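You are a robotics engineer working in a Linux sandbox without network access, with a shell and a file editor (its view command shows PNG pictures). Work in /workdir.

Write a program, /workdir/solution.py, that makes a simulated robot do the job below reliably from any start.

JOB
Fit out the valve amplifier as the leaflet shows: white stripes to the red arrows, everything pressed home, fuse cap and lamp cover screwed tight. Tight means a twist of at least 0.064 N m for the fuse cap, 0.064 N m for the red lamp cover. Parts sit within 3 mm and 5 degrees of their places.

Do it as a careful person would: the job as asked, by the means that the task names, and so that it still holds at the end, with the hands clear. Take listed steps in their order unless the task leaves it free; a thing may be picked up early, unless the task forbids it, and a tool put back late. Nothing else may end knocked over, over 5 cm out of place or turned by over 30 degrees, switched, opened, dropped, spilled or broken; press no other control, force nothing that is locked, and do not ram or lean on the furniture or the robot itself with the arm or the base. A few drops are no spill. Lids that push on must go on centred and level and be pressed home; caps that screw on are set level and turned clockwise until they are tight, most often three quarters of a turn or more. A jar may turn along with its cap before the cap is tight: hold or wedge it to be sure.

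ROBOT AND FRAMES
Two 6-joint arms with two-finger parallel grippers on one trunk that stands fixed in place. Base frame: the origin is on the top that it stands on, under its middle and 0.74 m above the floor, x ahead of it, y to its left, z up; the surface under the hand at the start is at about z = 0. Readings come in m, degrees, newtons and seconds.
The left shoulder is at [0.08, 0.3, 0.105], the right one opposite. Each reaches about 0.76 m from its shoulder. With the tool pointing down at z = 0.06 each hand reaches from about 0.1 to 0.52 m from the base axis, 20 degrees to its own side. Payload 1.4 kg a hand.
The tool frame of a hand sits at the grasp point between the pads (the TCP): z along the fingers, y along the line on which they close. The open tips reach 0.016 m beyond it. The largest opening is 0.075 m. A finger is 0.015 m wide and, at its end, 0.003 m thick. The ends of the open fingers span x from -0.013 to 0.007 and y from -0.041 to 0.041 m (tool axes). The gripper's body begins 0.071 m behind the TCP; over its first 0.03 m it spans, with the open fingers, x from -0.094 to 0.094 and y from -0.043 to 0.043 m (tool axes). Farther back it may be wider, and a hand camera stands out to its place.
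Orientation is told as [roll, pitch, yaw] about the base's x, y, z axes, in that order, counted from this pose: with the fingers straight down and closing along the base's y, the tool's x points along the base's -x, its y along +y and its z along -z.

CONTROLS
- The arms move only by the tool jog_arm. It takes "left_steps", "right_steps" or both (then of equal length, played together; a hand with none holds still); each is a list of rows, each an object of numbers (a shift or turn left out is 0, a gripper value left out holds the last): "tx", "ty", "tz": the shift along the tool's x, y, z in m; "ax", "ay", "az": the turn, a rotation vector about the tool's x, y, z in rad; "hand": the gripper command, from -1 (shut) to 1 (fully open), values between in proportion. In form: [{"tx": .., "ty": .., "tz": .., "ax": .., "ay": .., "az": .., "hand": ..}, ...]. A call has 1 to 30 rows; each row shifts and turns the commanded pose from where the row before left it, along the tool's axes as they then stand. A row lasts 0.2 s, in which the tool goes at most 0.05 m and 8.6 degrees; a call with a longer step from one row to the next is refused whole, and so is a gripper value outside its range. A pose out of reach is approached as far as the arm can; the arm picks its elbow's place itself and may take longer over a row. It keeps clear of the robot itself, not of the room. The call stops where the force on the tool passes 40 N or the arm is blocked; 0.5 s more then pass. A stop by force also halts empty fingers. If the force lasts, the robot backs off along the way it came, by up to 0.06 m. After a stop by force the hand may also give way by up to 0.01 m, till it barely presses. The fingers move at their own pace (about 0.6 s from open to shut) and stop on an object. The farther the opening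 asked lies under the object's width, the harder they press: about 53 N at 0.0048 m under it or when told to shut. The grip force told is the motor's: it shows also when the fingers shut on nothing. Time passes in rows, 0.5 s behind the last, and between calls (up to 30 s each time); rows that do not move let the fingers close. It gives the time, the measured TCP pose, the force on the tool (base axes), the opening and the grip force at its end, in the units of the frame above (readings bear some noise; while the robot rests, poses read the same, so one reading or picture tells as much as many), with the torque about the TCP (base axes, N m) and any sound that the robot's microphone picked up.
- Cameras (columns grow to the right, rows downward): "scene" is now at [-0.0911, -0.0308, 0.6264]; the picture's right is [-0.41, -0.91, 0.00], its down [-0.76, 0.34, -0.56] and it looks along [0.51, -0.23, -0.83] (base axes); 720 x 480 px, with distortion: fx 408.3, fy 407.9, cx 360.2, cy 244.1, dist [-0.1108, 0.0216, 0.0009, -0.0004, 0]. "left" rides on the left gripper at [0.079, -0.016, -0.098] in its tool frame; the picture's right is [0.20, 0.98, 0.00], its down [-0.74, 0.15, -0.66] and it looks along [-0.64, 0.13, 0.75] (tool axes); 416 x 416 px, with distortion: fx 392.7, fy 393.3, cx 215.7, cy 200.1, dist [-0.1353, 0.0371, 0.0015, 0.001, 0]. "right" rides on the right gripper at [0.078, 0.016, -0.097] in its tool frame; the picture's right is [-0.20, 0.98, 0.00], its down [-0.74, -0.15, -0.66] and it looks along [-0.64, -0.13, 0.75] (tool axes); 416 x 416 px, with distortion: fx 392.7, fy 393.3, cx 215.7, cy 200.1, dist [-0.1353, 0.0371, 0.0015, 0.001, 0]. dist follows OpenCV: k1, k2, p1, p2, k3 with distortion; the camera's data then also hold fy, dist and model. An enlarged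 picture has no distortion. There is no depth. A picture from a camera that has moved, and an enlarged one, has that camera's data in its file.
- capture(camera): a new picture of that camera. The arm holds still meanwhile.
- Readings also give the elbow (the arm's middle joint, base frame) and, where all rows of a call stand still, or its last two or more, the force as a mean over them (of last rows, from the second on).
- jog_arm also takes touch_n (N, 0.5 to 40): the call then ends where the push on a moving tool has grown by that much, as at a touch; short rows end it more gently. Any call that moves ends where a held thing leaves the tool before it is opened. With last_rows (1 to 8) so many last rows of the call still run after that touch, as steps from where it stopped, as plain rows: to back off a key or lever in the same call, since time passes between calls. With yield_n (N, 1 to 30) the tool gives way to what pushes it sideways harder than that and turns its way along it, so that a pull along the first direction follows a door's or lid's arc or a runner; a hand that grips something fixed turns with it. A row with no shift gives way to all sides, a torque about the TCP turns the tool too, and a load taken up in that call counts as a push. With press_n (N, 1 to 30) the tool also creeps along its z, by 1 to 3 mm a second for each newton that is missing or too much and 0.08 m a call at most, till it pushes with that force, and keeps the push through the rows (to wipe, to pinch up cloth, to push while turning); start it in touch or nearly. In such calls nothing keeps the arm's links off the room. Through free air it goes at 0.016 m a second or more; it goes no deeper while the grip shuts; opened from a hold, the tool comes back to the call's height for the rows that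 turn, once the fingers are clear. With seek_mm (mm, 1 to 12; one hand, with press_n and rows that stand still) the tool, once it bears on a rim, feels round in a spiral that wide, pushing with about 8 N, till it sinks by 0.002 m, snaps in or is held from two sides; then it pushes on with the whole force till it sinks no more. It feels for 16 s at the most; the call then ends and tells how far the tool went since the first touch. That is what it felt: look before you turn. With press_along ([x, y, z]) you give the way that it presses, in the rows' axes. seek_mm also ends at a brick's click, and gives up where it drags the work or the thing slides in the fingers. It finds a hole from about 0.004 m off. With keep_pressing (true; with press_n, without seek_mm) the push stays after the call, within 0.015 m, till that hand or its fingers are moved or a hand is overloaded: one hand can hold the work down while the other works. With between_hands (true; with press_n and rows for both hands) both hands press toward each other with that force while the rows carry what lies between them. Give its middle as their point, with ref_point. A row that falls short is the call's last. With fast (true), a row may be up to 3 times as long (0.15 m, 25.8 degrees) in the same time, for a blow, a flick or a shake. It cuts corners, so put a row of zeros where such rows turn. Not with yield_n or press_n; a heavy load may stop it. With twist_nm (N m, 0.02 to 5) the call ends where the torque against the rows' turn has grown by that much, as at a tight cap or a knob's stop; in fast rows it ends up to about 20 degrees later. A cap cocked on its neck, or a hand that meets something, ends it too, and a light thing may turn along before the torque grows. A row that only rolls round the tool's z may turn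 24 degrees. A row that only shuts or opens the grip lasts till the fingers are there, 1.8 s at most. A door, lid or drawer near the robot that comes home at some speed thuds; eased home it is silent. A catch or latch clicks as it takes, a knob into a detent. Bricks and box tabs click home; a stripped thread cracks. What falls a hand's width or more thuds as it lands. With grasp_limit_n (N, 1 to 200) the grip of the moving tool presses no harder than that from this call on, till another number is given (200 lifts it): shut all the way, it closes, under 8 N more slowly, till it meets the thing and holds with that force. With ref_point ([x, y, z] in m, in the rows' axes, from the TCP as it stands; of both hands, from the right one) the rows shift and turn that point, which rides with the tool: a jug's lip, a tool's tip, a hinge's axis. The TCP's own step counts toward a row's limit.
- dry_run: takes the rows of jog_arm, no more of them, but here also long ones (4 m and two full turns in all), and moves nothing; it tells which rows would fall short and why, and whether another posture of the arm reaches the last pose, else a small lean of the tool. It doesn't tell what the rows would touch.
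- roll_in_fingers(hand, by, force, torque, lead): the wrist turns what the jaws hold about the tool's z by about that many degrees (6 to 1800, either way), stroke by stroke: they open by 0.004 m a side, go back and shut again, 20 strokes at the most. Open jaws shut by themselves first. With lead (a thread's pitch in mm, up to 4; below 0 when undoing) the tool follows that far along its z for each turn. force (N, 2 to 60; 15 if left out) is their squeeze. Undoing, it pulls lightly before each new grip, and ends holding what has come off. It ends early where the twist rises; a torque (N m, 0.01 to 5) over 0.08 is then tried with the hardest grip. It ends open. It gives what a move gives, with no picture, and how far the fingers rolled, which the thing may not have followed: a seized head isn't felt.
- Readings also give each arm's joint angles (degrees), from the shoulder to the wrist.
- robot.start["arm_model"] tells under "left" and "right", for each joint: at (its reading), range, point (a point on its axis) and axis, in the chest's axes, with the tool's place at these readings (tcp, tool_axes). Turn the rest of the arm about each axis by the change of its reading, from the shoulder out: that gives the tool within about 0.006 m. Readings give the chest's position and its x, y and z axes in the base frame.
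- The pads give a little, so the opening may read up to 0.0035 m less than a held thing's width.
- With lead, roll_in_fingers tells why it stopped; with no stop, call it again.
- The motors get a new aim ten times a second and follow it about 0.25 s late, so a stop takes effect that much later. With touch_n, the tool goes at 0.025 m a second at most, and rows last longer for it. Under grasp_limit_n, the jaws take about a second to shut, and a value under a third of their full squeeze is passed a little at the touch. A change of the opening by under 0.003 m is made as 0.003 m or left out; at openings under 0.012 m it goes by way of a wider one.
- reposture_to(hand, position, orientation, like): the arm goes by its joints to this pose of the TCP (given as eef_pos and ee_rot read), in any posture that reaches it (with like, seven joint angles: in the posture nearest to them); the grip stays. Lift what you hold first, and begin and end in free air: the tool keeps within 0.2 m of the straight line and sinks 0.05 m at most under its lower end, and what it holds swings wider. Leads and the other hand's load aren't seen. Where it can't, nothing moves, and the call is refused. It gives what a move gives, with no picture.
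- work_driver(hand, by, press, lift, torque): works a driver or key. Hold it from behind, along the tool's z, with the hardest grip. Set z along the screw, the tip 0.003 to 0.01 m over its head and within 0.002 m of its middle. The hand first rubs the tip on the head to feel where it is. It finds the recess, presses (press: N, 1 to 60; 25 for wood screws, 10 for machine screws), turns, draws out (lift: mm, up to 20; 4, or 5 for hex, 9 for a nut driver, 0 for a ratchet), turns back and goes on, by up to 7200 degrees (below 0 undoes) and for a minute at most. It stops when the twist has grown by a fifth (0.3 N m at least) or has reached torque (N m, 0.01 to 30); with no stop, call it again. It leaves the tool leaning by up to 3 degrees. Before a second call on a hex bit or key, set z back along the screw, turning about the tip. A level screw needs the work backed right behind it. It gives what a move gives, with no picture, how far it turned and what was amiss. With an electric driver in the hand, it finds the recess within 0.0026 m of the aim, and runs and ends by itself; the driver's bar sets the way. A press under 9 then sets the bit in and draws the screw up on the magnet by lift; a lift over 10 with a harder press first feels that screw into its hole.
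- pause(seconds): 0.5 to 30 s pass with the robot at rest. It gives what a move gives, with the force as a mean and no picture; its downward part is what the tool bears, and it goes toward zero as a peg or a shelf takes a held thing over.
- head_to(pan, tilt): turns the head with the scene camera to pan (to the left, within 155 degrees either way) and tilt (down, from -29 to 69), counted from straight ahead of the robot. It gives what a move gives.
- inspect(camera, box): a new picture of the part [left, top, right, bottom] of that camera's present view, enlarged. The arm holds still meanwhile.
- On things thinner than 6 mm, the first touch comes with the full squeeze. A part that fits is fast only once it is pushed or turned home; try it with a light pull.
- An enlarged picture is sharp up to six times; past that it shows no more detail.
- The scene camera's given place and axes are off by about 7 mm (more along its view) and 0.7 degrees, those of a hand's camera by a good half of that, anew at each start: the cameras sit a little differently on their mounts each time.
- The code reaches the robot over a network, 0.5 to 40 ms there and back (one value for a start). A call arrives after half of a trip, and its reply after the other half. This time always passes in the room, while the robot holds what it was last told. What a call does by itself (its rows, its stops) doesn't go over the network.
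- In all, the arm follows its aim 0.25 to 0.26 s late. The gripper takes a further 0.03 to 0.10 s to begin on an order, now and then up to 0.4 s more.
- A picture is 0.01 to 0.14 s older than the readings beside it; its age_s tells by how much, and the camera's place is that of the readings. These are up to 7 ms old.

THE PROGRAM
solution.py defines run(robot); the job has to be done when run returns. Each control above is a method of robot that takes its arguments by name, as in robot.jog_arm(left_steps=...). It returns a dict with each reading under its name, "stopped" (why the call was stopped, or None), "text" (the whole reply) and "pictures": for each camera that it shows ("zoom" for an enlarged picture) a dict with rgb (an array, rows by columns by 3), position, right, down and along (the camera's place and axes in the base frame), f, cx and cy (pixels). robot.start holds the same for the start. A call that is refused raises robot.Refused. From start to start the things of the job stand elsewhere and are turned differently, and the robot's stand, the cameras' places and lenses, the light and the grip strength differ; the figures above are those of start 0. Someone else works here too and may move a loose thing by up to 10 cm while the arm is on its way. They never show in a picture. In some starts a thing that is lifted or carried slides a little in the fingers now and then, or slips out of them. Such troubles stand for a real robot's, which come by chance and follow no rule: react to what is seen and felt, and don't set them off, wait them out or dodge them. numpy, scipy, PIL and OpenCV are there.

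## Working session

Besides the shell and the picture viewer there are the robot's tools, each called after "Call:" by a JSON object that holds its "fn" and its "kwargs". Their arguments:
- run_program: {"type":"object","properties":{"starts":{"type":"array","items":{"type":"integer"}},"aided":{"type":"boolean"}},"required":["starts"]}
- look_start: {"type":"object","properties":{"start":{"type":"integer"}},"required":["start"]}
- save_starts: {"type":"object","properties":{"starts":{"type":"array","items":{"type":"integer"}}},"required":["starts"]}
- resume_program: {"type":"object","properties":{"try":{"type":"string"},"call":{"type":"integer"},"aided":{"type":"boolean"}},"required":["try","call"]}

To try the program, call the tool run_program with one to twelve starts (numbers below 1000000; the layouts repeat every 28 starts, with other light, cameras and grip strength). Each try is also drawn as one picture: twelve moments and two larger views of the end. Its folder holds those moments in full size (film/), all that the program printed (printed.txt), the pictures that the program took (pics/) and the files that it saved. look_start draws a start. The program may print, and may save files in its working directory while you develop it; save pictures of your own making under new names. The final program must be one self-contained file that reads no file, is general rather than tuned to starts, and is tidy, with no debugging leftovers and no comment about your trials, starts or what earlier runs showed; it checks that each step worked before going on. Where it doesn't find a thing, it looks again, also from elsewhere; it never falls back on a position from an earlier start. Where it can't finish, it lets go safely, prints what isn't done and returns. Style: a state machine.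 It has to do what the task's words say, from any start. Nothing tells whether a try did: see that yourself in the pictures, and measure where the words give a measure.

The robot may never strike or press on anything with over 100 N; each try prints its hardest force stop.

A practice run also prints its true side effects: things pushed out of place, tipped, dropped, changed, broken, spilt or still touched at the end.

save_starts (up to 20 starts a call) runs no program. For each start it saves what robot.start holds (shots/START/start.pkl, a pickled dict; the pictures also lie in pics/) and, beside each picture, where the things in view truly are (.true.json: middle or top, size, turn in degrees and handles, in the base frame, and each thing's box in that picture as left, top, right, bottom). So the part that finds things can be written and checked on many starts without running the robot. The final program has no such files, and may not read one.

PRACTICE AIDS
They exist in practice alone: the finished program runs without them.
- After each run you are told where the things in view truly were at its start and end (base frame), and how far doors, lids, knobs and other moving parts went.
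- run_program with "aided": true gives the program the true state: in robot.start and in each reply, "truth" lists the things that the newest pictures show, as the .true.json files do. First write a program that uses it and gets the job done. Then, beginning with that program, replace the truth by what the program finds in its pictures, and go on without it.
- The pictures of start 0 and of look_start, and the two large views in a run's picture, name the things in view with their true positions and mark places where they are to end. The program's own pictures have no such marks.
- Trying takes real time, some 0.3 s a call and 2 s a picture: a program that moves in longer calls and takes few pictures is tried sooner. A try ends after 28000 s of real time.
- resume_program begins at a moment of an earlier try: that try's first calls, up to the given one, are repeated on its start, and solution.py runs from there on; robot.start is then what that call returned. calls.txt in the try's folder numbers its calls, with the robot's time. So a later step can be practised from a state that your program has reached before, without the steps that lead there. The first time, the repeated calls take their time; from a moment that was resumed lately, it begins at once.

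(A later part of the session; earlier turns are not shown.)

```bash
cd /workdir; cat src/80_eyes.py
```

```text
# ----------------------------------------------------------------------------
# Moving the arms about, and looking
# ----------------------------------------------------------------------------

class Arms:
    """Moves one arm at a time among all that is known, with the other one parked."""

    def __init__(self, rig, bench):
        self.rig, self.bench = rig, bench
        self.side, self.held, self.grip = "right", None, None
        self.unexplored = [box(bench.site, (-0.2, -0.6, -0.1), (0.5, 0.6, 0.11))]

    def router(self, side, opening):
        on_tool, other = hand_spheres(side, opening), other_side(side)
        if self.held and side == self.side:
            spheres = self.held.spheres()
            on_tool = np.vstack([on_tool, np.column_stack([apply(self.grip, spheres[:, :3]), spheres[:, 3]])])
        return Router(side, self.bench.obstacles([self.held]) + self.unexplored + idle_arm(other, self.rig.joints(other)), on_tool)

    def move(self, side, goal, opening=None, tries=3):
        router = self.router(side, min(self.rig.width(side), opening or FULL_OPENING))
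        rows = router.rows(router.route(self.rig.joints(side), goal))
        self.rig.calibration.local[side] = 0.0
        try:
            self.rig.jog(side, rows, opening, fast=True)
        except Astray:
            if tries == 1:
                raise
            self.move(side, goal, opening, tries - 1)

    def park(self, side):
        if sweep(self.rig.joints(side), PARK) > 1:
            self.move(side, PARK)

    def park_both(self):
        for side in (self.side, other_side(self.side)):
            self.park(side)

    def can_reach(self, goal):
        try:
            self.router(self.side, self.rig.width(self.side)).route(self.rig.joints(self.side), goal)
        except Trouble:
            return False
        return True

    def travel(self, side, goal, opening=None):
        self.park(other_side(side))
        self.side = side
        self.move(side, goal, opening)

    def follow(self):
        """Brings the held part's pose up to date; returns the tool's."""
        tool = self.rig.tool(self.side)
        self.held.frame = tool @ self.grip
        return tool

    def views(self, side, point, distances):
        """Postures in which the hand's camera looks at a point from clear air, and its poses there."""
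        swing, slope, roll, distance = (grid.ravel() for grid in np.meshgrid(
            heading(circle(18)), np.array([5, 20, 35, 48]) * DEG, heading(circle(18)), distances))
        turns = axis_turn(2, swing) @ axis_turn(1, slope) @ axis_turn(2, roll) @ TOOL_DOWN
        cameras = pose(turns, point + distance[:, None] * (0.12 * turns[..., 1] - turns[..., 2]))
        joints = joints_for(side, cameras @ inverse(self.rig.calibration.mount(side)))
        good = np.flatnonzero(joint_margin(joints) > 6 * DEG)
        router = self.router(side, self.rig.width(side)) if self.held else empty_hand(side, FULL_OPENING, self.bench.obstacles() + self.unexplored)
        good = good[router.gaps(joints[good]) > 0.025]
        return joints[good], cameras[good]


class Eyes:
    """Keeps the bench and the calibration up to date from pictures."""

    def __init__(self, rig, bench, arms):
        self.rig, self.bench, self.arms = rig, bench, arms
        self.gains = {camera: np.ones(3) for camera in rig.lenses}
        self.unseen = np.zeros((0, 3))

    def screens(self, camera, without=(), fixtures=None):
        rig, solids = self.rig, list(self.bench.fixtures() if fixtures is None else fixtures)
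        solids += [solid for part in self.bench.parts if part.sure and part not in without for solid in part.solids()]
        solids += [solid for side in SIDES for solid in arm_solids(side, rig.joints(side))[:1 if side == camera else None]]
        fingers = [corners for side in SIDES for corners in finger_corners(rig.tool(side), rig.width(side))]
        return Screens([solid.corners() for solid in solids] + fingers)

    def sight(self, picture, without=(), fixtures=None):
        screens = self.screens(picture.camera, without, fixtures)
        gains = white_balance(picture, self.bench.site, screens)
        if gains is not None:
            self.gains[picture.camera] = gains
        return Sight(picture, self.gains[picture.camera], screens)

    def register(self, picture, reach):
        """Takes in the marks of the chassis that a picture shows; returns how many."""
        return self.rig.calibration.take_in(picture, self.screens(picture.camera), reach)

    # Calibrating

    def look_at_chassis(self):
        self.rig.turn_head(self.bench.chassis[:3, 3])
        return self.rig.look_closely("scene", apply(self.bench.chassis, [(x, y, DECK_Z) for x in (-0.09, 0.09) for y in (-0.17, 0.17)]))

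    def check_chassis(self):
        """Sees whether the chassis has been pushed."""
        if self.rig.calibration.seek_chassis(self.look_at_chassis(), self.screens("scene")):
            self.bench.push_chassis(self.rig.calibration.chassis)

    def calibrate(self):
        rig, bench = self.rig, self.bench
        if not self.register(self.look_at_chassis(), 0.025):
            raise Trouble("the chassis does not show clearly")
        for side in SIDES:
            bench.move_chassis(rig.calibration.chassis)
            self.calibrate_arm(side)
        rig.calibration.fix_chassis()
        bench.move_chassis(rig.calibration.chassis)

    def calibrate_arm(self, side):
        """Looks at the chassis in postures that differ as much as they can."""
        rig, used, pictures, good = self.rig, [], [], 0
        for y in (0.1, -0.1, 0.05, -0.05, 0.0, 0.1, -0.1, 0.05, -0.05):
            joints, cameras = self.arms.views(side, apply(self.bench.chassis, (0, y + 0.03 * SIDES[side], DECK_Z)), (0.22, 0.28, 0.36))
            if len(joints) and good < 5:
                novelty = np.min([np.minimum(abs(joints - before)[:, 3:], 50 * DEG).sum(1) for before in used], 0) if used else 0
                best = np.argmin(8 * cameras[:, 2, 3] + 4 * cameras[:, 2, 2] + sweep(joints, rig.joints(side)) / 10 - novelty / (30 * DEG))
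                used.append(joints[best])
                self.arms.travel(side, joints[best], FULL_OPENING)
                pictures.append(rig.look(side))
                good += self.register(pictures[-1], 0.025) > 0
        self.arms.park(side)
        rig.calibration.take_in_fingertips(pictures + [rig.look(side)], rig.width(side))
        if good < 2:
            raise Trouble(f"the {side} hand's camera does not find the chassis")

    # Finding parts

    def survey(self):
        """Goes over the whole mat with the head's camera."""
        rig, bench, wide, tiles = self.rig, self.bench, [], []
        for y in (-0.39, -0.165, 0.51, 0.285, 0.06):
            wide.append(rig.turn_head(apply(bench.site, (0, y, 0))))
            for x in (-0.23, 0, 0.24):
                tile = rig.look_closely("scene", apply(bench.site, [(x + u, y + v, 0.02) for u in (-0.12, 0.12) for v in (-0.113, 0.113)]), 0.05)
                if tile:
                    self.register(tile, 0.012)
                    tiles.append(tile)
        rig.calibration.head_moved()
        for picture in wide + tiles:
            rig.calibration.locate(picture)
        sights = [self.sight(picture, fixtures=bench.fixtures()[:-4]) for picture in wide + tiles]
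        bench.rack = fit_outline(sights, bench.rack, board_outline(RACK_HALF, RACK_TOP), "wood")
        bench.tray = fit_outline(sights, bench.tray, board_outline(TRAY_HALF, TRAY_TOP), "wood")
        bench.leaflet = fit_outline(sights, bench.leaflet, leaflet_outline, "pale")
        sights, screens = sights[len(wide):], self.screens("scene")
        for sight in sights:
            sight.screens = screens
        self.find_rack(max(sights, key=lambda sight: len(rack_holes(sight, bench.rack)[0])), 0.02)
        self.arms.unexplored, self.unseen = [], bench.ground_cells()
        self.take_stock(sights)

    def take_stock(self, sights):
        """Adds the missing parts that show to the bench, in the place of doubtful ones, and strikes off the ground that was seen."""
        bench = self.bench
        bench.parts = [part for part in bench.parts if part.sure or not any(sight.sees(part.middle) for sight in sights)]
        fuse = find_fuse(sights, bench) if bench.missing(FUSE) else None
        bench.parts += [fuse] if fuse else []
        kinds = KINDS
        while kinds:
            found = [part for part in find_parts(sights, bench, [kind for kind in kinds if bench.missing(kind) > 0])
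                     if not any(overlap(part, other) or overlap(other, part) for other in bench.parts)]
            bench.parts += found
            kinds = [kind for kind in KINDS if any(part.kind is kind and part.sure for part in found)]
        ranked = sorted(bench.parts, key=lambda part: -part.quality - part.fitted)
        bench.parts = [part for kind in KINDS for part in [part for part in ranked if part.kind is kind][:kind.count]]
        for sight in sights:
            pixels = sight.picture.project(self.unseen)
            bare = (sight.share(pixels, COLOURS.index("ground")) > 0.6) | (sight.picture.camera != "scene")
            self.unseen = self.unseen[~(bare & sight.picture.holds(pixels, 25) & sight.sees(self.unseen))]

    def review(self, picture, chosen=None):
        """Measures the loose parts that a hand's picture shows whole, gives up those that are gone, and takes in new ones."""
        sight = self.sight(picture)
        for part in self.bench.loose():
            sight.screens = self.screens(picture.camera, [part])
            whole = sight.sees(part.corners() + 0.002 * UP).mean() > 0.8 and picture.scale_at(part.middle) < 0.0009
            if part is chosen or whole and not part.examined and not part.in_rack:
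                met = refit(sight, self.bench, part)
                part.quality = max(met, part.quality)
                if met < DOUBTFUL * part.kind.least:
                    self.give_up(part)
        if chosen in self.bench.parts:
            self.bench.parts = [part for part in self.bench.parts if part is chosen or part.handled or not overlap(chosen, part)]
        sight.screens = self.screens(picture.camera)
        self.take_stock([sight])

    def give_up(self, part):
        """Strikes a part off the bench and marks the ground round it to be searched."""
        self.bench.parts.remove(part)
        self.bench.has_lost |= part.handled and beside(self.bench.deck, DECK_HALF, part.middle) < 0.03
        cells = self.bench.ground_cells()
        far = np.linalg.norm((self.unseen - part.middle)[:, :2], axis=1) >= 0.13
        self.unseen = np.vstack([self.unseen[far], cells[np.linalg.norm((cells - part.middle)[:, :2], axis=1) < 0.13]])

    def search(self):
        """Looks with a hand's camera at the likeliest ground not yet seen; returns whether there was any."""
        rig, bench = self.rig, self.bench
        sure = [solid for part in bench.parts if part.sure for solid in part.solids()]
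        while len(self.unseen):
            weights = bench.chance_of_parts(self.unseen) * (gaps(sure, self.unseen[:, None], 0.006, floor=False) > 0)
            for part in bench.parts:
                weights += (not part.sure) * 5 * (np.linalg.norm(self.unseen - part.middle, axis=1) < 0.025)
            apart = np.linalg.norm(self.unseen[:, None] - self.unseen, axis=-1)
            centre = np.argmax((apart < 0.07) @ weights)
            if weights[apart[centre] < 0.07].sum() < 2:
                break
            target, near, choices = self.unseen[centre], apart[centre] < 0.16, []
            screens = Screens([solid.corners() for solid in bench.fixtures() + sure])
            for side in SIDES:
                joints, cameras = self.arms.views(side, target, (0.24, 0.32))
                effort = sweep(joints, rig.joints(side)) / 60 + 0.1 * (side != self.arms.side)
                for index in np.argsort(effort + cameras[:, 2, 2])[:120:2]:
                    pixels = rig.lenses[side].project(self.unseen[near], cameras[index])
                    shows = rig.lenses[side].holds(pixels, 30) & (pixels[:, 1] < 280) & ~screens.hide(cameras[index, :3, 3], self.unseen[near])
                    choices.append((weights[near] @ shows * np.exp(-effort[index]), side, joints[index]))
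            gain, side, joints = max(choices, key=lambda choice: choice[0], default=(0, None, None))
            if gain > 1:
                self.arms.travel(side, joints, FULL_OPENING)
                picture = rig.look(side)
                self.register(picture, 0.008)
                self.review(picture)
                self.unseen = self.unseen[np.linalg.norm(self.unseen - target, axis=1) > 0.02]
                return True
            self.unseen = self.unseen[apart[centre] > 0.04]
        return False

    # Looking at the rack

    def find_rack(self, sight, doubt):
        """Measures the rack, which may be off by so much; returns whether enough of its holes show."""
        holes, pixels = rack_holes(sight, self.bench.rack)
        rack = self.rig.calibration.take_in_rack(sight.picture, self.bench.rack, holes, pixels, doubt) if len(holes) > 1 else None
        if rack is not None:
            self.bench.move_rack(rack)
        return rack is not None

    def look_at_rack(self, posture):
        """Measures the rack from above, past the held part, with the arm near to the posture in which it is to work there."""
        rig, arms, side = self.rig, self.arms, self.arms.side
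        holes = apply(self.bench.rack, np.insert(RACK_HOLES, 2, RACK_TOP + 0.002, axis=1))
        joints, cameras = arms.views(side, holes.mean(0), (0.24, 0.3))
        mount = rig.calibration.mount(side)
        points = apply(mount @ inverse(cameras), (holes[:, None] + 0.014 * circle(4)).reshape(-1, 3))
        hand = Screens(finger_corners(pose(), rig.width(side)) + [Part(arms.held.kind, arms.grip).corners()])
        lens, screens = rig.lenses[side], Screens([solid.corners() for solid in self.bench.obstacles([arms.held])])
        shows = lens.holds(lens.project(points, mount), 4) & ~hand.hide(mount[:3, 3], points)
        shows = shows.reshape(len(joints), -1, 4).all(-1)
        costs = abs(joints - posture) @ (3, 1, 1, 1, 2, 1) / (30 * DEG)
        near = np.argsort(costs - shows.sum(1))[:30]
        counts = [np.sum(shows[index] & ~screens.hide(cameras[index, :3, 3], holes)) for index in near]
        for index in near[np.argsort(costs[near] - 5 * np.sqrt(counts))][:9:4]:
            if arms.can_reach(joints[index]):
                arms.travel(side, joints[index])
                arms.follow()
                if self.find_rack(self.sight(self.look_with_hand()), 0.008):
                    return

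    # Looking at one part

    def look_with_hand(self):
        picture = self.rig.look(self.arms.side)
        self.register(picture, 0.008)
        return picture

    def look_at(self, part):
        """A sight of a part through the hand's camera, enlarged if the part is small."""
        sight = self.sight(self.look_with_hand(), [part])
        picture = self.rig.look_closely(self.arms.side, part.corners(), 0.018) if part.kind.length < 0.05 else None
        return self.sight(picture, [part]) if picture else sight

    def view(self, part):
        """Brings a hand's camera to a clear view of a part's side, and of its end if that tells which way round it is."""
        rig, choices = self.rig, []
        screens, slant = Screens([solid.corners() for solid in self.bench.obstacles([part])]), 0.6 if part.kind is SHIELD else 0.0
        for side, distances in itertools.product(SIDES, ((0.2, 0.26), (0.33, 0.4))):
            joints, cameras = self.arms.views(side, part.middle, distances)
            facing = unit(cameras[:, :3, 3] - part.middle) @ part.frame[:3, 2]
            costs = sweep(joints, rig.joints(side)) / 15 + (side != self.arms.side) + 4 * np.maximum(abs(abs(facing) - slant), 0.3 - slant / 3)
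            for index in np.argsort(costs)[:40]:
                upper_arm = Screens([idle_arm(side, joints[index])[0].corners()])
                hidden = np.any([some.hide(cameras[index, :3, 3], part.corners() + 0.002 * UP) for some in (screens, upper_arm)], 0).mean()
                choices.append((costs[index] + 10 * hidden + 15 * distances[0], side, joints[index]))
        if choices:
            _, side, joints = sorted(choices, key=lambda choice: choice[0])[min(7 * part.setbacks, len(choices) - 1)]
            self.arms.travel(side, joints, FULL_OPENING)

    def examine(self, part):
        self.view(part)
        self.review(self.look_with_hand(), part)
        if part not in self.bench.parts:
            raise Trouble(f"no {part.kind.name} shows where it was expected")
        part.examined = True

    def check(self, part):
        """Measures a part once more from just short of the hold on it."""
        bench, sight = self.bench, self.look_at(part)
        if part.in_rack:
            self.find_rack(sight, 0.005)
        met = refit(sight, bench, part, 0.002)
        if met < DOUBTFUL * part.kind.least and not part.seat and sight.sees(part.corners() + 0.002 * UP).mean() > 0.45:
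            part.examined = False
            raise Trouble(f"the {part.kind.name} does not show from above the hold")
        foot, axis = bench.rested(part)
        if met > part.kind.least and not part.seat:
            part.frame = self.rig.calibration.take_in_level(sight.picture, part.middle, foot[2] + axis[2] * part.kind.length / 2) @ part.frame

    def look_in_hand(self, target=None, level=None):
        """Measures how the part sits between the fingers, with its foot on the level if that is known.

        Returns the sight, which also takes in the target.
        """
        arms, rig, part = self.arms, self.rig, self.arms.held
        arms.follow()
        picture = self.look_with_hand()
        tool = arms.follow()
        if part.kind.length < 0.05:
            picture = rig.look_closely(arms.side, np.vstack([part.corners()] + ([] if target is None else [target])), 0.008) or picture
        sight = self.sight(picture, [part])
        if fit_held(sight, part, tool) < 0.5 * part.kind.least:
            raise Mistaken(f"what the fingers hold does not look like the {part.kind.name}")
        if level is not None:
            ray = part.frame[:3, 3] - sight.eye
            part.frame = shifted(part.frame, ray * np.clip((level - part.frame[2, 3]) / ray[2], -0.015, 0.015))
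        if part.kind.stripe:
            find_stripe(sight, part)
        arms.grip = inverse(tool) @ part.frame
        sight.screens = self.screens(arms.side, fixtures=[])
        return sight

    def find_holder(self, sight, kind, place):
        """Where the foot of a holder on the deck shows."""
        frame, met = fit_edges(sight, kind, pose(place=place), place, 0.0018 * np.eye(6)[:2])
        return frame[:3, 3] if met > DOUBTFUL * kind.least else place

    def find_seated(self, part):
        """A part in its seat as the hand's camera shows it from close by, or None where no such part shows."""
        sight = self.look_at(part)
        moves, starts = np.diag([0.001, 0.001, 0.0015, 1.5 * DEG, 1.5 * DEG, 0]), np.vstack([2 * circle(4), -1.5 * UP, 2.5 * UP])
        frame, met = fit_near(sight, part.kind, part.frame, part.frame[:3, 3], moves, starts @ np.eye(3, 6))
        seen = Part(part.kind, frame)
        if part.kind.stripe:
            find_stripe(sight, seen)
        return seen if met > 0.85 * part.kind.least else None
```

```bash
cd /workdir; cat src/50_parts.py
```

```text
# ----------------------------------------------------------------------------
# The parts and the bench
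# ----------------------------------------------------------------------------

@dataclass(eq=False)
class Kind:
    """A sort of part, round about its z, with the foot at z = 0. The tables are in mm.

    body:     (height, radius) along its outside
    look:     (height, radius, colour) along the surface that shows, each colour for the stretch up to there
    mark:     colour and height of the patch by which it is spotted
    holds:    the heights at which it can be pinched
    stripe:   the heights between which its white stripe lies
    """

    name: str
    count: int
    body: list
    look: list
    mark: tuple
    holds: tuple
    stripe: tuple = None

    def __post_init__(self):
        self.heights, self.radii = np.array(self.body).T * MM
        self.length, self.radius = self.heights[-1], self.radii.max()
        self.least = 0.42 if self.stripe else 0.5 if self.length > 0.05 else 0.55

    def radius_at(self, height):
        return np.interp(height, self.heights, self.radii)


def valve(name, count, colour, base_top, glass, plates, holds):
    """A valve: pins, a striped base, and clear glass with grey plates and a silvered dome inside."""
    low, high, radius = plates
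    top = glass[-1][0]
    look = [(2, 0, None), (2, 9.8, None), (14, 9.8, "grey" if colour == "black" else None), (14, 14, colour), (base_top, 14, colour),
            (base_top, 5, None), (low, 5, None), (low, radius, "grey"), (high, radius, "grey"), (high, 5, "grey"), (top - 9, 5, None),
            (top - 9, 10, None), (top - 4, 8, "grey"), (top - 2, 0, "grey"), (base_top, 14, None)]
    look += [(height, width - 0.4, "glass") for height, width in glass]
    return Kind(name, count, [(0, 10), (13.9, 10), (14, 14.2), (base_top, 14.2)] + glass, look, (colour, 24), holds,
                (17, base_top - 2))


TALL = valve("tall valve", 2, "black", 33, [(37, 16), (90, 16), (97, 12), (100, 5)], (43, 81, 10.5), (52, 66, 80))
RECTIFIER = valve("rectifier valve", 1, "red", 36, [(78, 19), (96, 13), (106, 12.5), (112, 5)], (47, 92, 9.5), (26, 76, 103))
SHORT = valve("short valve", 3, "brown", 33, [(35, 13.6), (67, 13.6), (73, 10), (76, 4)], (43, 58, 9.5), (25, 46, 58))
CAPACITOR = Kind("blue capacitor", 2, [(0, 10), (13.9, 10), (14, 14.2), (27.9, 14.2), (28, 17), (80, 17), (82, 15)],
                 [(2, 0, None), (2, 9.8, None), (14, 9.8, None), (14, 14.2, "black"), (28, 14.2, "black"), (28, 16, "blue"),
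                  (29, 17, "blue"), (80, 17, "blue"), (82, 15, "blue"), (82, 13.5, "blue"), (82, 0, "metal")], ("blue", 55),
                 (42, 56, 70), (16, 26))
SHIELD = Kind("valve shield", 3, [(0, 17.5), (68, 17.2), (70, 15.5)],
              [(68, 0, None), (68, 16.3, "grey"), (0, 16.5, "inside"), (0, 17.5, "steel"), (68, 17.2, "steel"), (70, 15.5, "steel"),
               (70, 7.5, "steel"), (70, 0, "inside")], ("pale", 35), (22, 40, 56))
KNOB = Kind("cream knob", 4, [(0, 11.5), (2.9, 11.5), (3, 9.6), (17, 8.3)],
            [(9, 0, None), (9, 3, None), (0, 3, None), (0, 11.5, "cream"), (3, 11.5, "cream"), (3, 9.6, "cream"),
             (16, 8.4, "cream"), (17, 7.6, "cream"), (17, 0, "cream")], ("cream", 10), (9, 12))
COVER = Kind("red lamp cover", 1, [(0, 10), (10, 10), (14, 8.3), (19, 7.8), (23, 5.3), (25, 1)],
             [(20, 0, None), (20, 7, "dark"), (0, 7, "dark"), (0, 9.8, "red"), (10, 9.6, "red"), (14, 8.2, "red"),
              (19, 7.7, "red"), (22, 6.2, "red"), (24, 3.8, "red"), (25, 0, "red")], ("red", 12), (7, 16))
CAP = Kind("fuse cap", 1, [(0, 10), (18, 10)],
           [(15, 0, None), (15, 7, "black"), (0, 7, "black"), (0, 9.7, "black"), (16, 9.5, "black"), (18, 8, "black"), (18, 0, "black")],
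           ("black", 9), (9, 13))
BULB = Kind("pilot bulb", 1, [(0, 4.3), (12, 4.3), (22, 4.6), (26, 2)],
            [(0, 0, None), (0, 4.3, "brass"), (12, 4.3, "brass"), (14, 4.6, "cream"), (22, 4.6, "cream"), (24.8, 3.2, "cream"),
             (26, 0, "cream")], ("cream", 20), (19,))
FUSE = Kind("white fuse", 1, [(0, 3), (32, 3)],
            [(0, 0, None), (0, 3.1, "grey"), (6, 3.1, "grey"), (6, 2.9, None), (26, 2.9, "pale"), (26, 3.1, None), (32, 3.1, "grey"),
             (32, 0, "grey")], ("pale", 22), (27,))
KINDS = [CAPACITOR, SHORT, RECTIFIER, COVER, KNOB, SHIELD, BULB, TALL, CAP, FUSE]
STANDERS, SCREWED = (KNOB, CAP, BULB, FUSE), (CAP, COVER)

FUSE_IN_STAND = Kind("fuse in its stand", 1, [(0, 9), (12, 9), (12.1, 3), (32, 3)],
                     [(0, 9, None), (12, 9, "dark"), (12, 4, "dark"), (12, 2.9, None), (26, 2.9, "pale"), (26, 3.1, None),
                      (32, 3.1, "grey"), (32, 0, "grey")], None, ())
FUSE_POST = Kind("fuse holder", 1, [(0, 9.5), (24, 6.6)],
                 [(0, 9.5, None), (17.5, 9.5, "black"), (17.5, 6.6, "black"), (23, 6.6, None), (24, 6.2, "steel"), (24, 3.5, "steel"),
                  (24, 0, "black")], None, ())
LAMP_POST = Kind("lamp holder", 1, [(0, 9.5), (12, 6.5)],
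                 [(0, 9.5, None), (6, 9.5, "steel"), (6, 6.5, "steel"), (12, 6.5, "steel"), (12, 0, "steel")], None, ())
SOCKET = Kind("valve socket", 8, [(0, 15.8), (3.5, 15.8)], [], None, ())
SHAFT = Kind("knob shaft", 4, [(0, 5.5), (13, 3)], [], None, ())

STRIPE_ANGLES = np.arange(180) * 2 * DEG


def resting_frame(foot, axis):
    """A frame for a part that has just been found: the raised stripe of a lying valve is mostly to one side."""
    return along_axis(axis, foot, (-1, 0, 0) if abs(axis[2]) > 0.8 else np.cross(UP, axis))


@dataclass(eq=False)
class Part:
    """A part; the x of its frame points to where its stripe is or most likely is.

    It is fitted if it is to stay in the seat that it is in.
    """

    kind: Kind
    frame: np.ndarray
    quality: float = 0.0
    seat: "Seat" = None
    fitted: bool = False
    oriented: bool = False
    examined: bool = False
    handled: bool = False
    safe: bool = False
    setbacks: int = 0
    shunned: list = field(default_factory=list)
    stripe_seen: bool = False
    no_stripe: np.ndarray = field(default_factory=lambda: np.zeros(len(STRIPE_ANGLES), bool))

    def point(self, height):
        return self.frame[:3, 3] + np.multiply.outer(height, self.frame[:3, 2])

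    @property
    def middle(self):
        return self.point(self.kind.length / 2)

    @property
    def stands(self):
        return abs(self.frame[2, 2]) > 0.8

    def move_to(self, foot, axis):
        """Takes a new pose and keeps the spin, unless the part is turned end for end."""
        if axis @ self.frame[:3, 2] > 0:
            self.frame = along_axis(axis, foot, self.frame[:3, 0])
        else:
            self.frame, self.stripe_seen, self.no_stripe = resting_frame(foot, axis), False, np.zeros_like(self.no_stripe)

    @property
    def sure(self):
        return self.handled or self.quality > self.kind.least

    @property
    def in_rack(self):
        return bool(self.kind.stripe) and self.stands and abs(self.frame[2, 3] - RACK_FOOT) < 0.006

    @property
    def in_stand(self):
        return self.kind is FUSE and self.stands and abs(self.frame[2, 3] - TRAY_TOP) < 0.003

    @property
    def depth(self):
        """How far it has to be drawn straight up to come free."""
        return self.seat.rim - self.seat.level + 0.011 if self.seat else 0.025 * (self.in_rack or self.in_stand)

    def dislike(self, side, joints):
        """A cost for postures near those in which something has gone wrong with this part."""
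        return sum(2.5 * np.exp(-(sweep(joints, bad) / 3) ** 2) for arm, bad in self.shunned if arm == side)

    def corners(self):
        return np.concatenate([solid.corners() for solid in self.solids()])

    def solids(self):
        kind = self.kind
        if kind.stripe:
            return [cylinder(self.frame, 0.0142, 0.002, 0.04), cylinder(self.frame, kind.radius, 0.028, kind.length)]
        return [cylinder(self.frame, kind.radius, 0, kind.length)]

    def spheres(self):
        """Spheres (x, y, z, radius) that fill the part, in its own frame."""
        kind, spheres = self.kind, []
        ball = min(kind.radius / 2, 0.006)
        for height in np.linspace(ball, kind.length - ball, 2 + int(kind.length / 0.022)):
            out = max(kind.radius_at(height) - ball, 0)
            spheres += [(out * x, out * y, height, ball) for x, y, _ in circle(6)]
        return np.array(spheres)


DECK_MIDDLE, DECK_HALF = (0.004, -0.002), (0.095, 0.19)
FUSE_HOLDER, LAMP_HOLDER = (-0.0637, -0.086), (-0.0637, -0.148)
RACK_HALF, RACK_TOP, RACK_FOOT = (0.124, 0.062), 0.022, 0.008
RACK_HOLES = [(x, y) for x in (-0.093, -0.031, 0.031, 0.093) for y in (-0.031, 0.031)]
TRAY_HALF, TRAY_TOP = (0.124, 0.07), 0.008
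FUSE_STANDS, STAND_TOP = [(-0.092, 0.04), (-0.092, -0.006)], 0.02
LEAFLET_LEAN, LEAFLET_HEIGHT, LEAFLET_HALF = 30 * DEG, 0.305, 0.21
MAT = (-0.405, -0.5), (0.375, 0.55)


def on_mat(site, points, border=0.0):
    flat = apply(inverse(site), points)[..., :2]
    return np.all((flat > np.add(MAT[0], border)) & (flat < np.subtract(MAT[1], border)), -1)


def beside(frame, half, points):
    """How far points lie beside a board."""
    return np.linalg.norm(np.maximum(abs(apply(inverse(frame), points)[..., :2]) - half, 0), axis=-1)


class Bench:
    """The chassis, what stands round it, and the parts that are known.

    The site is where the chassis was first seen. The deck counts as ground once a part has been lost.
    """

    def __init__(self, chassis):
        self.site, self.chassis, self.parts, self.has_lost = chassis, chassis, [], False
        self.rack, self.tray = chassis @ flat_pose(0.02, 0.288, 0), chassis @ flat_pose(0.02, -0.3, 0)
        self.leaflet = chassis @ flat_pose(0.18, -0.002, 0)

    @property
    def deck(self):
        return self.chassis @ flat_pose(*DECK_MIDDLE, 0)

    def move_chassis(self, chassis):
        """Takes a better pose of the chassis, and with it of what is so far only known by it."""
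        change, self.site, self.chassis = chassis @ inverse(self.site), chassis, chassis
        self.rack, self.tray, self.leaflet = change @ self.rack, change @ self.tray, change @ self.leaflet

    def push_chassis(self, chassis):
        """Takes the pose to which the chassis has been pushed, with all that is on it."""
        for part in self.parts:
            if beside(self.deck, DECK_HALF, part.middle) == 0 and part.middle[2] > DECK_Z:
                part.frame = chassis @ inverse(self.chassis) @ part.frame
        self.chassis = chassis

    def fixtures(self):
        """What both hides things and stands in the way."""
        chassis = self.chassis
        sheet = self.leaflet @ pose(axis_turn(1, LEAFLET_LEAN))
        return trunk_solids() + [
            box(self.deck, (-DECK_HALF[0], -DECK_HALF[1], -0.1), (*DECK_HALF, DECK_Z)),
            box(chassis, (0.042, -0.181, 0), (0.087, -0.093, 0.124)), box(chassis, (0.042, 0.131, 0), (0.091, 0.184, 0.105)),
            cylinder(chassis, 0.0095, 0, 0.075, FUSE_HOLDER), cylinder(chassis, 0.0066, 0, 0.081, FUSE_HOLDER),
            cylinder(chassis, 0.0095, 0, 0.0625, LAMP_HOLDER), cylinder(chassis, 0.0066, 0, 0.069, LAMP_HOLDER),
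            box(self.rack, (-RACK_HALF[0], -RACK_HALF[1], -0.1), (*RACK_HALF, RACK_TOP)),
            box(self.tray, (-TRAY_HALF[0], -TRAY_HALF[1], -0.1), (*TRAY_HALF, TRAY_TOP)),
            box(sheet, (0, -LEAFLET_HALF, 0), (0.004, LEAFLET_HALF, LEAFLET_HEIGHT)),
            cylinder(self.site, 0.095, -0.1, 0.03, (0.095, 0.505))]

    def obstacles(self, without=()):
        site = self.site
        room = [box(site, (-1, MAT[0][1] - 0.2, 0), (1, MAT[0][1] - 0.005, 1.5)), box(site, (MAT[1][0], -1, 0), (0.6, 1.5, 1.5)),
                box(self.leaflet, (0.06, -LEAFLET_HALF, 0), (0.2, LEAFLET_HALF, 0.1)),
                box(site, (0.1, 0.68, 0), (0.4, 1.2, 0.28)), cylinder(site, 0.06, 0, 0.075, (0.095, 0.505))]
        room += [cylinder(self.chassis, 0.003, 0, 0.069, shaft) for shaft in SHAFTS]
        room += [cylinder(self.tray, 0.009, 0, STAND_TOP, stand) for stand in FUSE_STANDS]
        return self.fixtures() + room + [solid for part in self.parts if part not in without for solid in part.solids()]

    def missing(self, kind):
        return kind.count - sum(part.kind is kind and part.sure for part in self.parts)

    def loose(self, kind=None):
        return [part for part in self.parts if not part.fitted and kind in (None, part.kind)]

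    def part_in(self, seat):
        return next((part for part in self.parts if part.seat is seat), None)

    def move_rack(self, rack):
        for part in self.parts:
            if part.in_rack:
                part.frame = rack @ inverse(self.rack) @ part.frame
        self.rack = rack

    def ground(self, sight, pixels):
        """Where the rays of these pixels meet the ground."""
        places = sight.picture.on_level(pixels, 0.001)
        for frame, half, top in ((self.tray, TRAY_HALF, TRAY_TOP), (self.rack, RACK_HALF, RACK_TOP)):
            above = sight.picture.on_level(pixels, top + 0.001)
            inside = [np.all(abs(apply(inverse(frame), points)[:, :2]) < np.add(half, 0.002), 1) for points in (above, places)]
            places = np.where(np.any(inside, 0)[:, None], above, places)
        above = sight.picture.on_level(pixels, DECK_Z + 0.001)
        return np.where(self.has_lost & (beside(self.deck, DECK_HALF, above) == 0)[:, None], above, places)

    def ground_cells(self):
        """Points just above all the open ground."""
        cells = apply(self.site, level_grid(*np.transpose(MAT), 0.008, 0.015).reshape(-1, 3))
        cells[:, 2] += np.minimum(self.level_at(cells), DECK_Z if self.has_lost else RACK_TOP)
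        return cells[(gaps(self.fixtures(), cells[:, None], 0.005, floor=False) > 0) & (self.chance_of_parts(cells) > 0)]

    def chance_of_parts(self, points):
        """How likely a part is to be at these places: within an arm's reach, and hardly behind the leaflet."""
        reach = np.min([np.linalg.norm(points - arm_root(side), axis=1) for side in SIDES], 0)
        chance = (reach < 0.72) * on_mat(self.site, points, 0.015) * np.interp(points[:, 0], (0.03, 0.12), (0.0, 1.0))
        return chance * np.where(self.is_open(points), 1.0, 0.1)

    def is_open(self, points):
        """Whether these places lie over the mat, and not over the leaflet's foot."""
        flat = apply(inverse(self.leaflet), points)
        return on_mat(self.site, points) & ((flat[..., 0] < 0) | (abs(flat[..., 1]) > LEAFLET_HALF))

    def level_at(self, points):
        """The height of the mat, the tray, the rack or the deck at these places."""
        boards = ((self.tray, TRAY_HALF, TRAY_TOP), (self.rack, RACK_HALF, RACK_TOP), (self.deck, DECK_HALF, DECK_Z))
        return np.max([top * (beside(frame, half, points) == 0) for frame, half, top in boards], 0)

    def hole_near(self, point):
        """The bottom of the rack's nearest hole."""
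        holes = apply(self.rack, np.insert(RACK_HOLES, 2, RACK_FOOT, axis=1))
        return holes[np.argmin(np.linalg.norm(holes - point, axis=1))]

    def stood(self, kind, place, upright=True):
        """The foot and axis of a part that stands at that place."""
        ground = self.level_at(place)
        ground = RACK_FOOT if kind.stripe and upright and ground == RACK_TOP else ground
        return np.array([*place[:2], ground if upright else ground + kind.length]), UP if upright else -UP

    def rested(self, part, way=1):
        """The foot and axis with which a part rests that is about as it is thought to be, or else the other way round."""
        axis = way * part.frame[:3, 2]
        if part.seat:
            return part.frame[:3, 3], UP
        return self.stood(part.kind, part.middle, axis[2] > 0) if part.stands else self.laid(part.kind, part.middle, heading(axis))

    def laid(self, kind, middles, headings):
        """Feet and axes of a part that has come to lie at these places, maybe with one end up on the tray."""
        level = np.stack([np.cos(headings), np.sin(headings), 0 * headings], -1)
        along = np.union1d(kind.heights, np.linspace(0, kind.length, 9)) - kind.length / 2
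        radii = kind.radius_at(along + kind.length / 2)
        off = beside(self.tray, TRAY_HALF, middles[..., None, :] + along[:, None] * level[..., None, :])
        on_tray = np.where(off < radii, TRAY_TOP + np.sqrt(np.maximum(radii ** 2 - off ** 2, 0)), 0)
        ground = self.level_at(middles)[..., None]
        least = np.maximum(radii + ground * (ground > TRAY_TOP), on_tray)
        rises = np.arange(-12, 13) * DEG * (1 if kind.length > 0.03 else 0.42)
        middle_z = (least[..., None, :] - rises[:, None] * along).max(-1)
        rise = rises[np.argmin(middle_z + 1e-4 * abs(rises), -1)]
        axes = unit(level + rise[..., None] * UP)
        return middles * (1, 1, 0) + middle_z.min(-1)[..., None] * UP - axes * kind.length / 2, axes


@dataclass(eq=False)
class Seat:
    """A place on the chassis, in the leaflet's step.

    A part's foot has to pass the ledges, of which the first is the rim, finds its way in from as far off as the play,
    and is let go at the level, from where it may still drop. The camera sees both best when the foot is
    as high as the view over the rim. Where there is a slide, the part is slid in aslant from so far off;
    it is below zero if the part has the hole.
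    """

    step: int
    kind: Kind
    place: tuple
    ledges: tuple
    level: float
    play: float
    snaps: bool = False
    holder: Kind = None
    view: float = 0.012
    drop: float = 0.0
    slide: float = 0.0
    slant: float = 12 * DEG
    done: bool = False
    redone: bool = False
    setbacks: int = 0

    @property
    def rim(self):
        return self.ledges[0]

    @property
    def lift(self):
        return self.rim - self.level + self.view

    def frame(self, chassis):
        return chassis @ flat_pose(*self.place, np.pi, self.level)


def leaflet_seats():
    sockets = [(2, TALL, BACK_SOCKETS[0]), (2, TALL, BACK_SOCKETS[1]), (2, RECTIFIER, BACK_SOCKETS[2])]
    sockets += [(3, CAPACITOR, place) for place in FRONT_SOCKETS[3:]] + [(4, SHORT, place) for place in FRONT_SOCKETS[:3]]
    seats = [Seat(step, kind, place, (SOCKET_Z,), 0.045, 0.0013, True, SOCKET) for step, kind, place in sockets]
    seats += [Seat(5, SHIELD, place, (0.045 + SHORT.length, 0.078, SOCKET_Z), 0.055, 0.0013, True) for place in FRONT_SOCKETS[:3]]
    seats += [Seat(6, FUSE, FUSE_HOLDER, (0.081,), 0.063, 0.0005, holder=FUSE_POST, view=0.018, drop=0.006, slide=0.0022),
              Seat(6, BULB, LAMP_HOLDER, (0.069,), 0.06, 0.0007, holder=LAMP_POST, view=0.022, drop=0.003, slide=0.0022),
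              Seat(7, CAP, FUSE_HOLDER, (0.09, 0.082), 0.078, 0.0007, holder=FUSE_POST, view=0.018),
              Seat(7, COVER, LAMP_HOLDER, (0.083, 0.07), 0.066, 0.0007, holder=LAMP_POST, view=0.018)]
    return seats + [Seat(8, KNOB, place, (0.0685,), 0.059, 0.001, True, SHAFT, slide=-0.0022) for place in SHAFTS]
```

```bash
cd /workdir; for s in 31 33 37 39 40 43 46 50; do echo "== $s"; wc -l runs/040_start$s/log.txt; grep -n TROUBLE runs/040_start$s/log.txt | cut -c1-170; tail -3 runs/040_start$s/log.txt | cut -c1-200; done
```

```text
== 31
1139 runs/040_start31/log.txt
78: 257 TROUBLE in set_down : the tall valve does not go in
117: 334 TROUBLE in set_down : the tall valve does not go in
170: 456 TROUBLE in set_down : the tall valve does not go in
795:1718 TROUBLE in insert : the valve shield has loosened what is under it
943:2034 TROUBLE in look_again : the fuse cap does not show in its seat
962:2081 TROUBLE in approach : no fuse cap shows where it was expected
970:2096 TROUBLE in approach : no fuse cap shows where it was expected
1063:2357 TROUBLE in approach : the fuse cap does not show from above the hold
1069:2368 TROUBLE in approach : the fuse cap does not show from above the hold
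1077:2377 TROUBLE in approach : no fuse cap shows where it was expected
2634 choose cpu 0.0 
2637 finish cpu 0.0 
2637 END real 3331 cpu 470
== 33
926 runs/040_start33/log.txt
1940 choose cpu 0.0 
1943 finish cpu 0.0 
1943 END real 2586 cpu 282
== 37
1335 runs/040_start37/log.txt
223: 477 TROUBLE in approach : there is no hold on the blue capacitor
292: 601 TROUBLE in carry : the left arm has stopped: stopped in row 1 (left hand): the held thing left the tool; the commanded pose is now the measured one
612:1336 TROUBLE in insert : the valve shield has loosened what is under it
626:1380 TROUBLE in insert : the valve shield has loosened what is under it
663:1470 TROUBLE in insert : the valve shield has loosened what is under it
701:1561 TROUBLE in insert : the valve shield has loosened what is under it
740:1656 TROUBLE in insert : the valve shield has loosened what is under it
778:1750 TROUBLE in insert : the valve shield has loosened what is under it
870:2043 TROUBLE in grasp : the fingers did not close on the white fuse
996:2321 TROUBLE in set_down : a pose is out of the right arm's reach
999:2323 TROUBLE in recover : a pose is out of the right arm's reach
1083:2516 TROUBLE in insert : the cream knob does not go in
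1113:2565 TROUBLE in insert : the cream knob does not go in
1145:2624 TROUBLE in insert : the cream knob does not go in
1155:2651 TROUBLE in approach : the cream knob does not show from above the hold
1232:2800 TROUBLE in approach : no cream knob shows where it was expected
1268:2861 TROUBLE in approach : no cream knob shows where it was expected
1276:2868 TROUBLE in approach : no cream knob shows where it was expected
1287:2885 TROUBLE in approach : no cream knob shows where it was expected
1305:2926 TROUBLE in approach : the cream knob does not show from above the hold
1311:2932 TROUBLE in approach : no cream knob shows where it was expected
1328:2982 TROUBLE in approach : no cream knob shows where it was expected
2985 choose cpu 0.0 
2988 finish cpu 0.0 
2988 END real 4205 cpu 361
== 39
1407 runs/040_start39/log.txt
38: 177 TROUBLE in grasp : a pose is out of the left arm's reach
164: 399 TROUBLE in approach : the rectifier valve does not show from above the hold
261: 579 TROUBLE in grasp : a pose is out of the left arm's reach
752:1422 TROUBLE in grasp : the right arm has stopped: stopped in row 3 (right hand): the held thing left the tool; the commanded pose is now the measured one
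2750 choose cpu 0.0 
2752 finish cpu 0.1 
2752 END real 3431 cpu 465
== 40
864 runs/040_start40/log.txt
89: 243 TROUBLE in set_down : a pose is out of the left arm's reach
1820 choose cpu 0.0 
1824 finish cpu 0.1 
1824 END real 2558 cpu 285
== 43
878 runs/040_start43/log.txt
252: 520 TROUBLE in approach : the blue capacitor does not show from above the hold
608:1182 TROUBLE in grasp : the fingers did not close on the white fuse
710:1397 TROUBLE in set_down : a pose is out of the right arm's reach
757:1530 TROUBLE in approach : the cream knob does not show from above the hold
792:1600 TROUBLE in approach : no cream knob shows where it was expected
1761 choose cpu 0.0 
1764 finish cpu 0.0 
1764 END real 2365 cpu 257
== 46
626 runs/040_start46/log.txt
82: 278 TROUBLE in approach : no tall valve shows where it was expected
87: 285 TROUBLE in approach : no tall valve shows where it was expected
168: 434 TROUBLE in approach : no free route
522:1095 TROUBLE in insert : the valve shield has loosened what is under it
1304 choose cpu 0.0 
1336 finish cpu 0.0 
1336 END real 1739 cpu 285
== 50
1069 runs/040_start50/log.txt
833:1637 TROUBLE in set_down : a pose is out of the right arm's reach
857:1682 TROUBLE in look_again : the fuse cap does not show in its seat
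2183 choose cpu 0.0 
2187 finish cpu 0.0 
2187 END real 2870 cpu 309
```

```bash
cd /workdir; sed -n 1,36p runs/040_start46/log.txt | cut -c1-260; echo ...; sed -n 70,100p runs/040_start46/log.txt | cut -c1-220; echo ...; sed -n 575,626p runs/040_start46/log.txt | cut -c1-220; ls runs/040_start46 | head -20
```

```text
  39 prepare cpu 2.8 
  40 check_chassis cpu 0.2 
  50    rack scene n 7 True el 56 d [ 3.2 -1.2] 0.0 cam moved [0.8 0.1 1.1] [ 0.  -0.1  0. ]
  50 survey cpu 26.8 [('cream knob', 2), ('valve shield', 1), ('pilot bulb', 1), ('tall valve', 2), ('fuse cap', 1)] unseen 970
  79 search cpu 1.2 [('cream knob', 2), ('valve shield', 1), ('pilot bulb', 1), ('tall valve', 2), ('fuse cap', 1)] unseen 844
  83 search cpu 6.0 [('cream knob', 2), ('valve shield', 1), ('pilot bulb', 1), ('tall valve', 1), ('fuse cap', 1)] unseen 762
  90 search cpu 2.1 [('cream knob', 1), ('pilot bulb', 1), ('tall valve', 1)] unseen 661
  94 search cpu 2.7 [('pilot bulb', 1), ('tall valve', 1)] unseen 574
  98 search cpu 0.7 [('pilot bulb', 1), ('tall valve', 1)] unseen 491
 101 search cpu 1.1 [('tall valve', 1)] unseen 465
 106 search cpu 0.6 [('tall valve', 1)] unseen 448
 109 search cpu 0.9 [('tall valve', 1)] unseen 423
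 116 search cpu 0.7 [('tall valve', 1)] unseen 387
 119 search cpu 2.2 [('tall valve', 1)] unseen 348
 127 search cpu 0.7 [('tall valve', 1)] unseen 339
 132 search cpu 0.7 [('tall valve', 1)] unseen 281
 138 search cpu 0.9 [('tall valve', 1)] unseen 185
 145 search cpu 1.0 [('tall valve', 1)] unseen 147
 151 search cpu 0.5 [('tall valve', 1)] unseen 145
 157 search cpu 0.6 [('tall valve', 1)] unseen 142
 157 search cpu 0.0 [('tall valve', 1)] unseen 142
 157 choose cpu 4.1 === tall valve at [147.5  82.9  16.7] stands 0 may_seat 0 cost 3.8 right
 165    check #1 q 0.48 moved [-0.3  1.2 -2.5] stripe 0 or 1 
 171    check #2 q 0.49 moved [-1.5  0.2  1.4] stripe 0 or 1 
 171    level -0.0 -> [0. 0. 0.]
 171 approach cpu 1.7 
 174    take w 30.0 miss [-0.9  0.5  0.7] F [-1.  -0.5  0. ] toolz [  9.9  15.7 -98.3] lean 79
 175    inhand #3 q 0.51 reg 0 stripe 0 d [-0.5 -0.6  0.2] [-0.9  0.6 -0. ] foot [170.  127.   43.8] 
 175 grasp cpu 0.4 
 179 carry cpu 0.4 -> lay [-186.3 -347.6   16. ] toolz [ 16.7  -9.5 -98.1]
 179    inhand #4 q 0.48 reg 0 stripe 0 d [ 0.2 -0.3  0.1] [ 0.  -0.1 -0. ] foot [-185.8 -346.9   34.7] 
 184 set_down cpu 0.5 
 184 choose cpu 3.9 === tall valve at [-229.8 -323.    16. ] stands 0 may_seat 1 cost 2.3 right
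 190    check #5 q 0.44 moved [ 1.7 -0.5  1.3] stripe 0 or 1 
 196    check #6 q 0.49 moved [-0.2 -0.5  1.3] stripe 0 or 1 
 196    level 2.4 -> [ 0.   0.  -1.9]
...
 256 choose cpu 0.0 
 258    CONFIRM #14 tall valve q 0.51 d [-0.2 -0.   0.3] tilt 0.4  stripe 1 -1.4
 262    hover miss [ 0.1  0.1 -0.8]
 264    push 9 foot [ 61.1  95.  145.3] F [ 0.  -1.3  6.2]
 265    push 18 foot [ 59.4  93.9 143.4] F [ 0.1  0.2 16.4]
 267    ! jog_arm heard: snap
 267    push 25 foot [ 61.6  95.1 142. ] F [ 0.8 -0.4 20.6]
 270 press cpu 0.5 
 270    CONFIRM #15 tall valve q 0.54 d [-0.1  0.3 -0.1] tilt 0.1  stripe 1 -1.1
 270 confirm cpu 0.4 
 270 choose cpu 3.3 === tall valve at [127.4 178.9  15.8] stands 0 may_seat 1 cost 9.3 right
 278    check #16 q 0.33 moved [ 3.2  8.6 -0.2] stripe 1 or 0 
 278 TROUBLE in approach : no tall valve shows where it was expected
 278 recover cpu 0.0 
 278 search cpu 0.0 [('tall valve', 1)] unseen 142
 278 choose cpu 3.4 === tall valve at [137.  190.2  16.3] stands 0 may_seat 1 cost 9.3 left
 285    check #17 q 0.40 moved [-2.8  0.9 -1.3] stripe 0 or 0 
 285 TROUBLE in approach : no tall valve shows where it was expected
 285 recover cpu 0.0 
 285 search cpu 0.0 [] unseen 142
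 285 choose cpu 0.0 
 292 check_chassis cpu 0.2 
 292 choose cpu 0.7 === rectifier valve at [-213.3  265.9   17.5] stands 0 may_seat 1 cost 2.9 right
 296    check #18 q 0.62 moved [-4.2  1.2  1. ] stripe 0 or 1 
 300    check #19 q 0.56 moved [ 0.2 -0.7  0.4] stripe 0 or 1 
 300    level 2.1 -> [-0.  -0.  -1.7]
 302    check #20 q 0.53 moved [0.5 0.4 1.6] stripe 0 or 1 
 302    level 2.0 -> [-0.  -0.  -1.6]
 302 approach cpu 1.8 
 306    take w 28.1 miss [-0.4 -1.4 -0.1] F [-1.2 -1.3 -0.7] toolz [-31.7  29.1 -90.3] lean 60
 307    inhand #21 q 0.48 reg 0 stripe 0 d [0.4 0.9 0. ] [ 0.6 -0.  -0. ] foot [-247.6  291.5   42.1] 
...
1223 set_down cpu 0.5 
1223 choose cpu 5.1 === valve shield at [-156.5 -147.3   17.5] stands 0 may_seat 1 cost 1.9 right
1230    check #136 q 0.76 moved [1.6 2.8 1.5] stripe 0 or 1 
1232    check #137 q 0.87 moved [-0.7 -0.2 -0.4] stripe 0 or 1 
1232    level 1.3 -> [-0.  0. -1.]
1232 approach cpu 0.9 
1238    settled in 5.2 s [0.9 0.1 1.3]
1240    take w 33.5 miss [0.6 1.4 0.3] F [0.9 1.1 0. ] toolz [ 28.5  49.2 -82.2] lean 55
1241    inhand #138 q 0.74 reg 0 stripe 0 d [-0.3 -0.2 -0.6] [-0.3  0.3 -0. ] foot [-143.9 -130.    47.1] 
1241 grasp cpu 0.4 
1245 carry cpu 0.2 -> stand [-229.8 -323.     0. ] toolz [-19.8 -79.  -58. ]
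1245    inhand #139 q 0.75 reg 0 stripe 0 d [ 0.2 -0.1 -0.2] [-0.1 -0.   0. ] foot [-226.1 -322.2   24.3] 
1246    inhand #140 q 0.76 reg 0 stripe 0 d [-0.2  0.3 -0.2] [-0.  0. -0.] foot [-227.  -321.    21.6] 
1251 set_down cpu 0.8 
1251 choose cpu 4.1 === valve shield at [-229.8 -323.    35. ] stands 1 may_seat 1 cost 0.5 right
1257    check #141 q 0.68 moved [ 5.1 -0.1  4. ] stripe 0 or 1 
1257    level 4.0 -> [-0.   0.  -3.2]
1257 approach cpu 0.3 
1261    settled in 2.7 s [ 0.8 -0.8  1.2]
1262    take w 33.9 miss [ 1.2 -1.2  0.8] F [0.2 0.7 0.2] toolz [ -0.9 -28.9 -95.7] lean 16
1264    inhand #142 q 0.72 reg 0 stripe 0 d [-0.2  1.3  0.8] [ 0.3 -0.  -0. ] foot [-221.7 -310.5   34.3] 
1264 grasp cpu 0.5 
1268 carry cpu 0.5 -> SEAT [-2. 74. 55.] toolz [ 28.9  -0.2 -95.7]
1268    inhand #143 q 0.74 reg 0 stripe 0 d [ 0.1 -0.3  0.4] [-0.1 -0.1  0. ] foot [ -1.   74.2 137.4] 
1274    hover miss [0.2 0.5 0.8]
1282    hover miss [-0.3  0.3 -0.4]
1287    hover miss [-0.2  0.2 -0.4]
1289    stir 4.9 from [-2.8 73.4 58.9] F [1.2 0.7 7.4]
1297    push 8.0 foot [-2.  74.  56.2] F [-1.1 -1.   5.7]
1297    lower -> True foot [-2.  74.  56.2] aim [-2. 74. 55.]
1298    push 9.0 foot [-2.1 73.9 56.2] F [-2.8 -1.4  5.5]
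1299    push 18.0 foot [-2.6 73.8 54.8] F [-2.1 -0.3 14. ]
1301    ! jog_arm heard: snap
1301    push 23.0 foot [-3.6 73.9 53.6] F [-0.9 -0.8 20.2]
1304 insert cpu 0.6 
1304    CONFIRM #144 valve shield q 0.61 d [-0.7  0.   0.8] tilt 0.1  
1304 confirm cpu 0.3 
1304 choose cpu 3.8 
1304 choose cpu 3.5 
1304 choose cpu 3.1 
1304 choose cpu 3.4 
1304 choose cpu 3.3 
1304 choose cpu 3.0 
1304 choose cpu 2.9 
1304 choose cpu 2.8 
1304 choose cpu 3.0 
1304 choose cpu 3.1 
1304 choose cpu 3.0 
1304 choose cpu 3.2 
1304 choose cpu 0.0 
1336 finish cpu 0.0 
1336 END real 1739 cpu 285
calls.txt
film
film.png
log.txt
m
pics
printed.txt
solution.py
```

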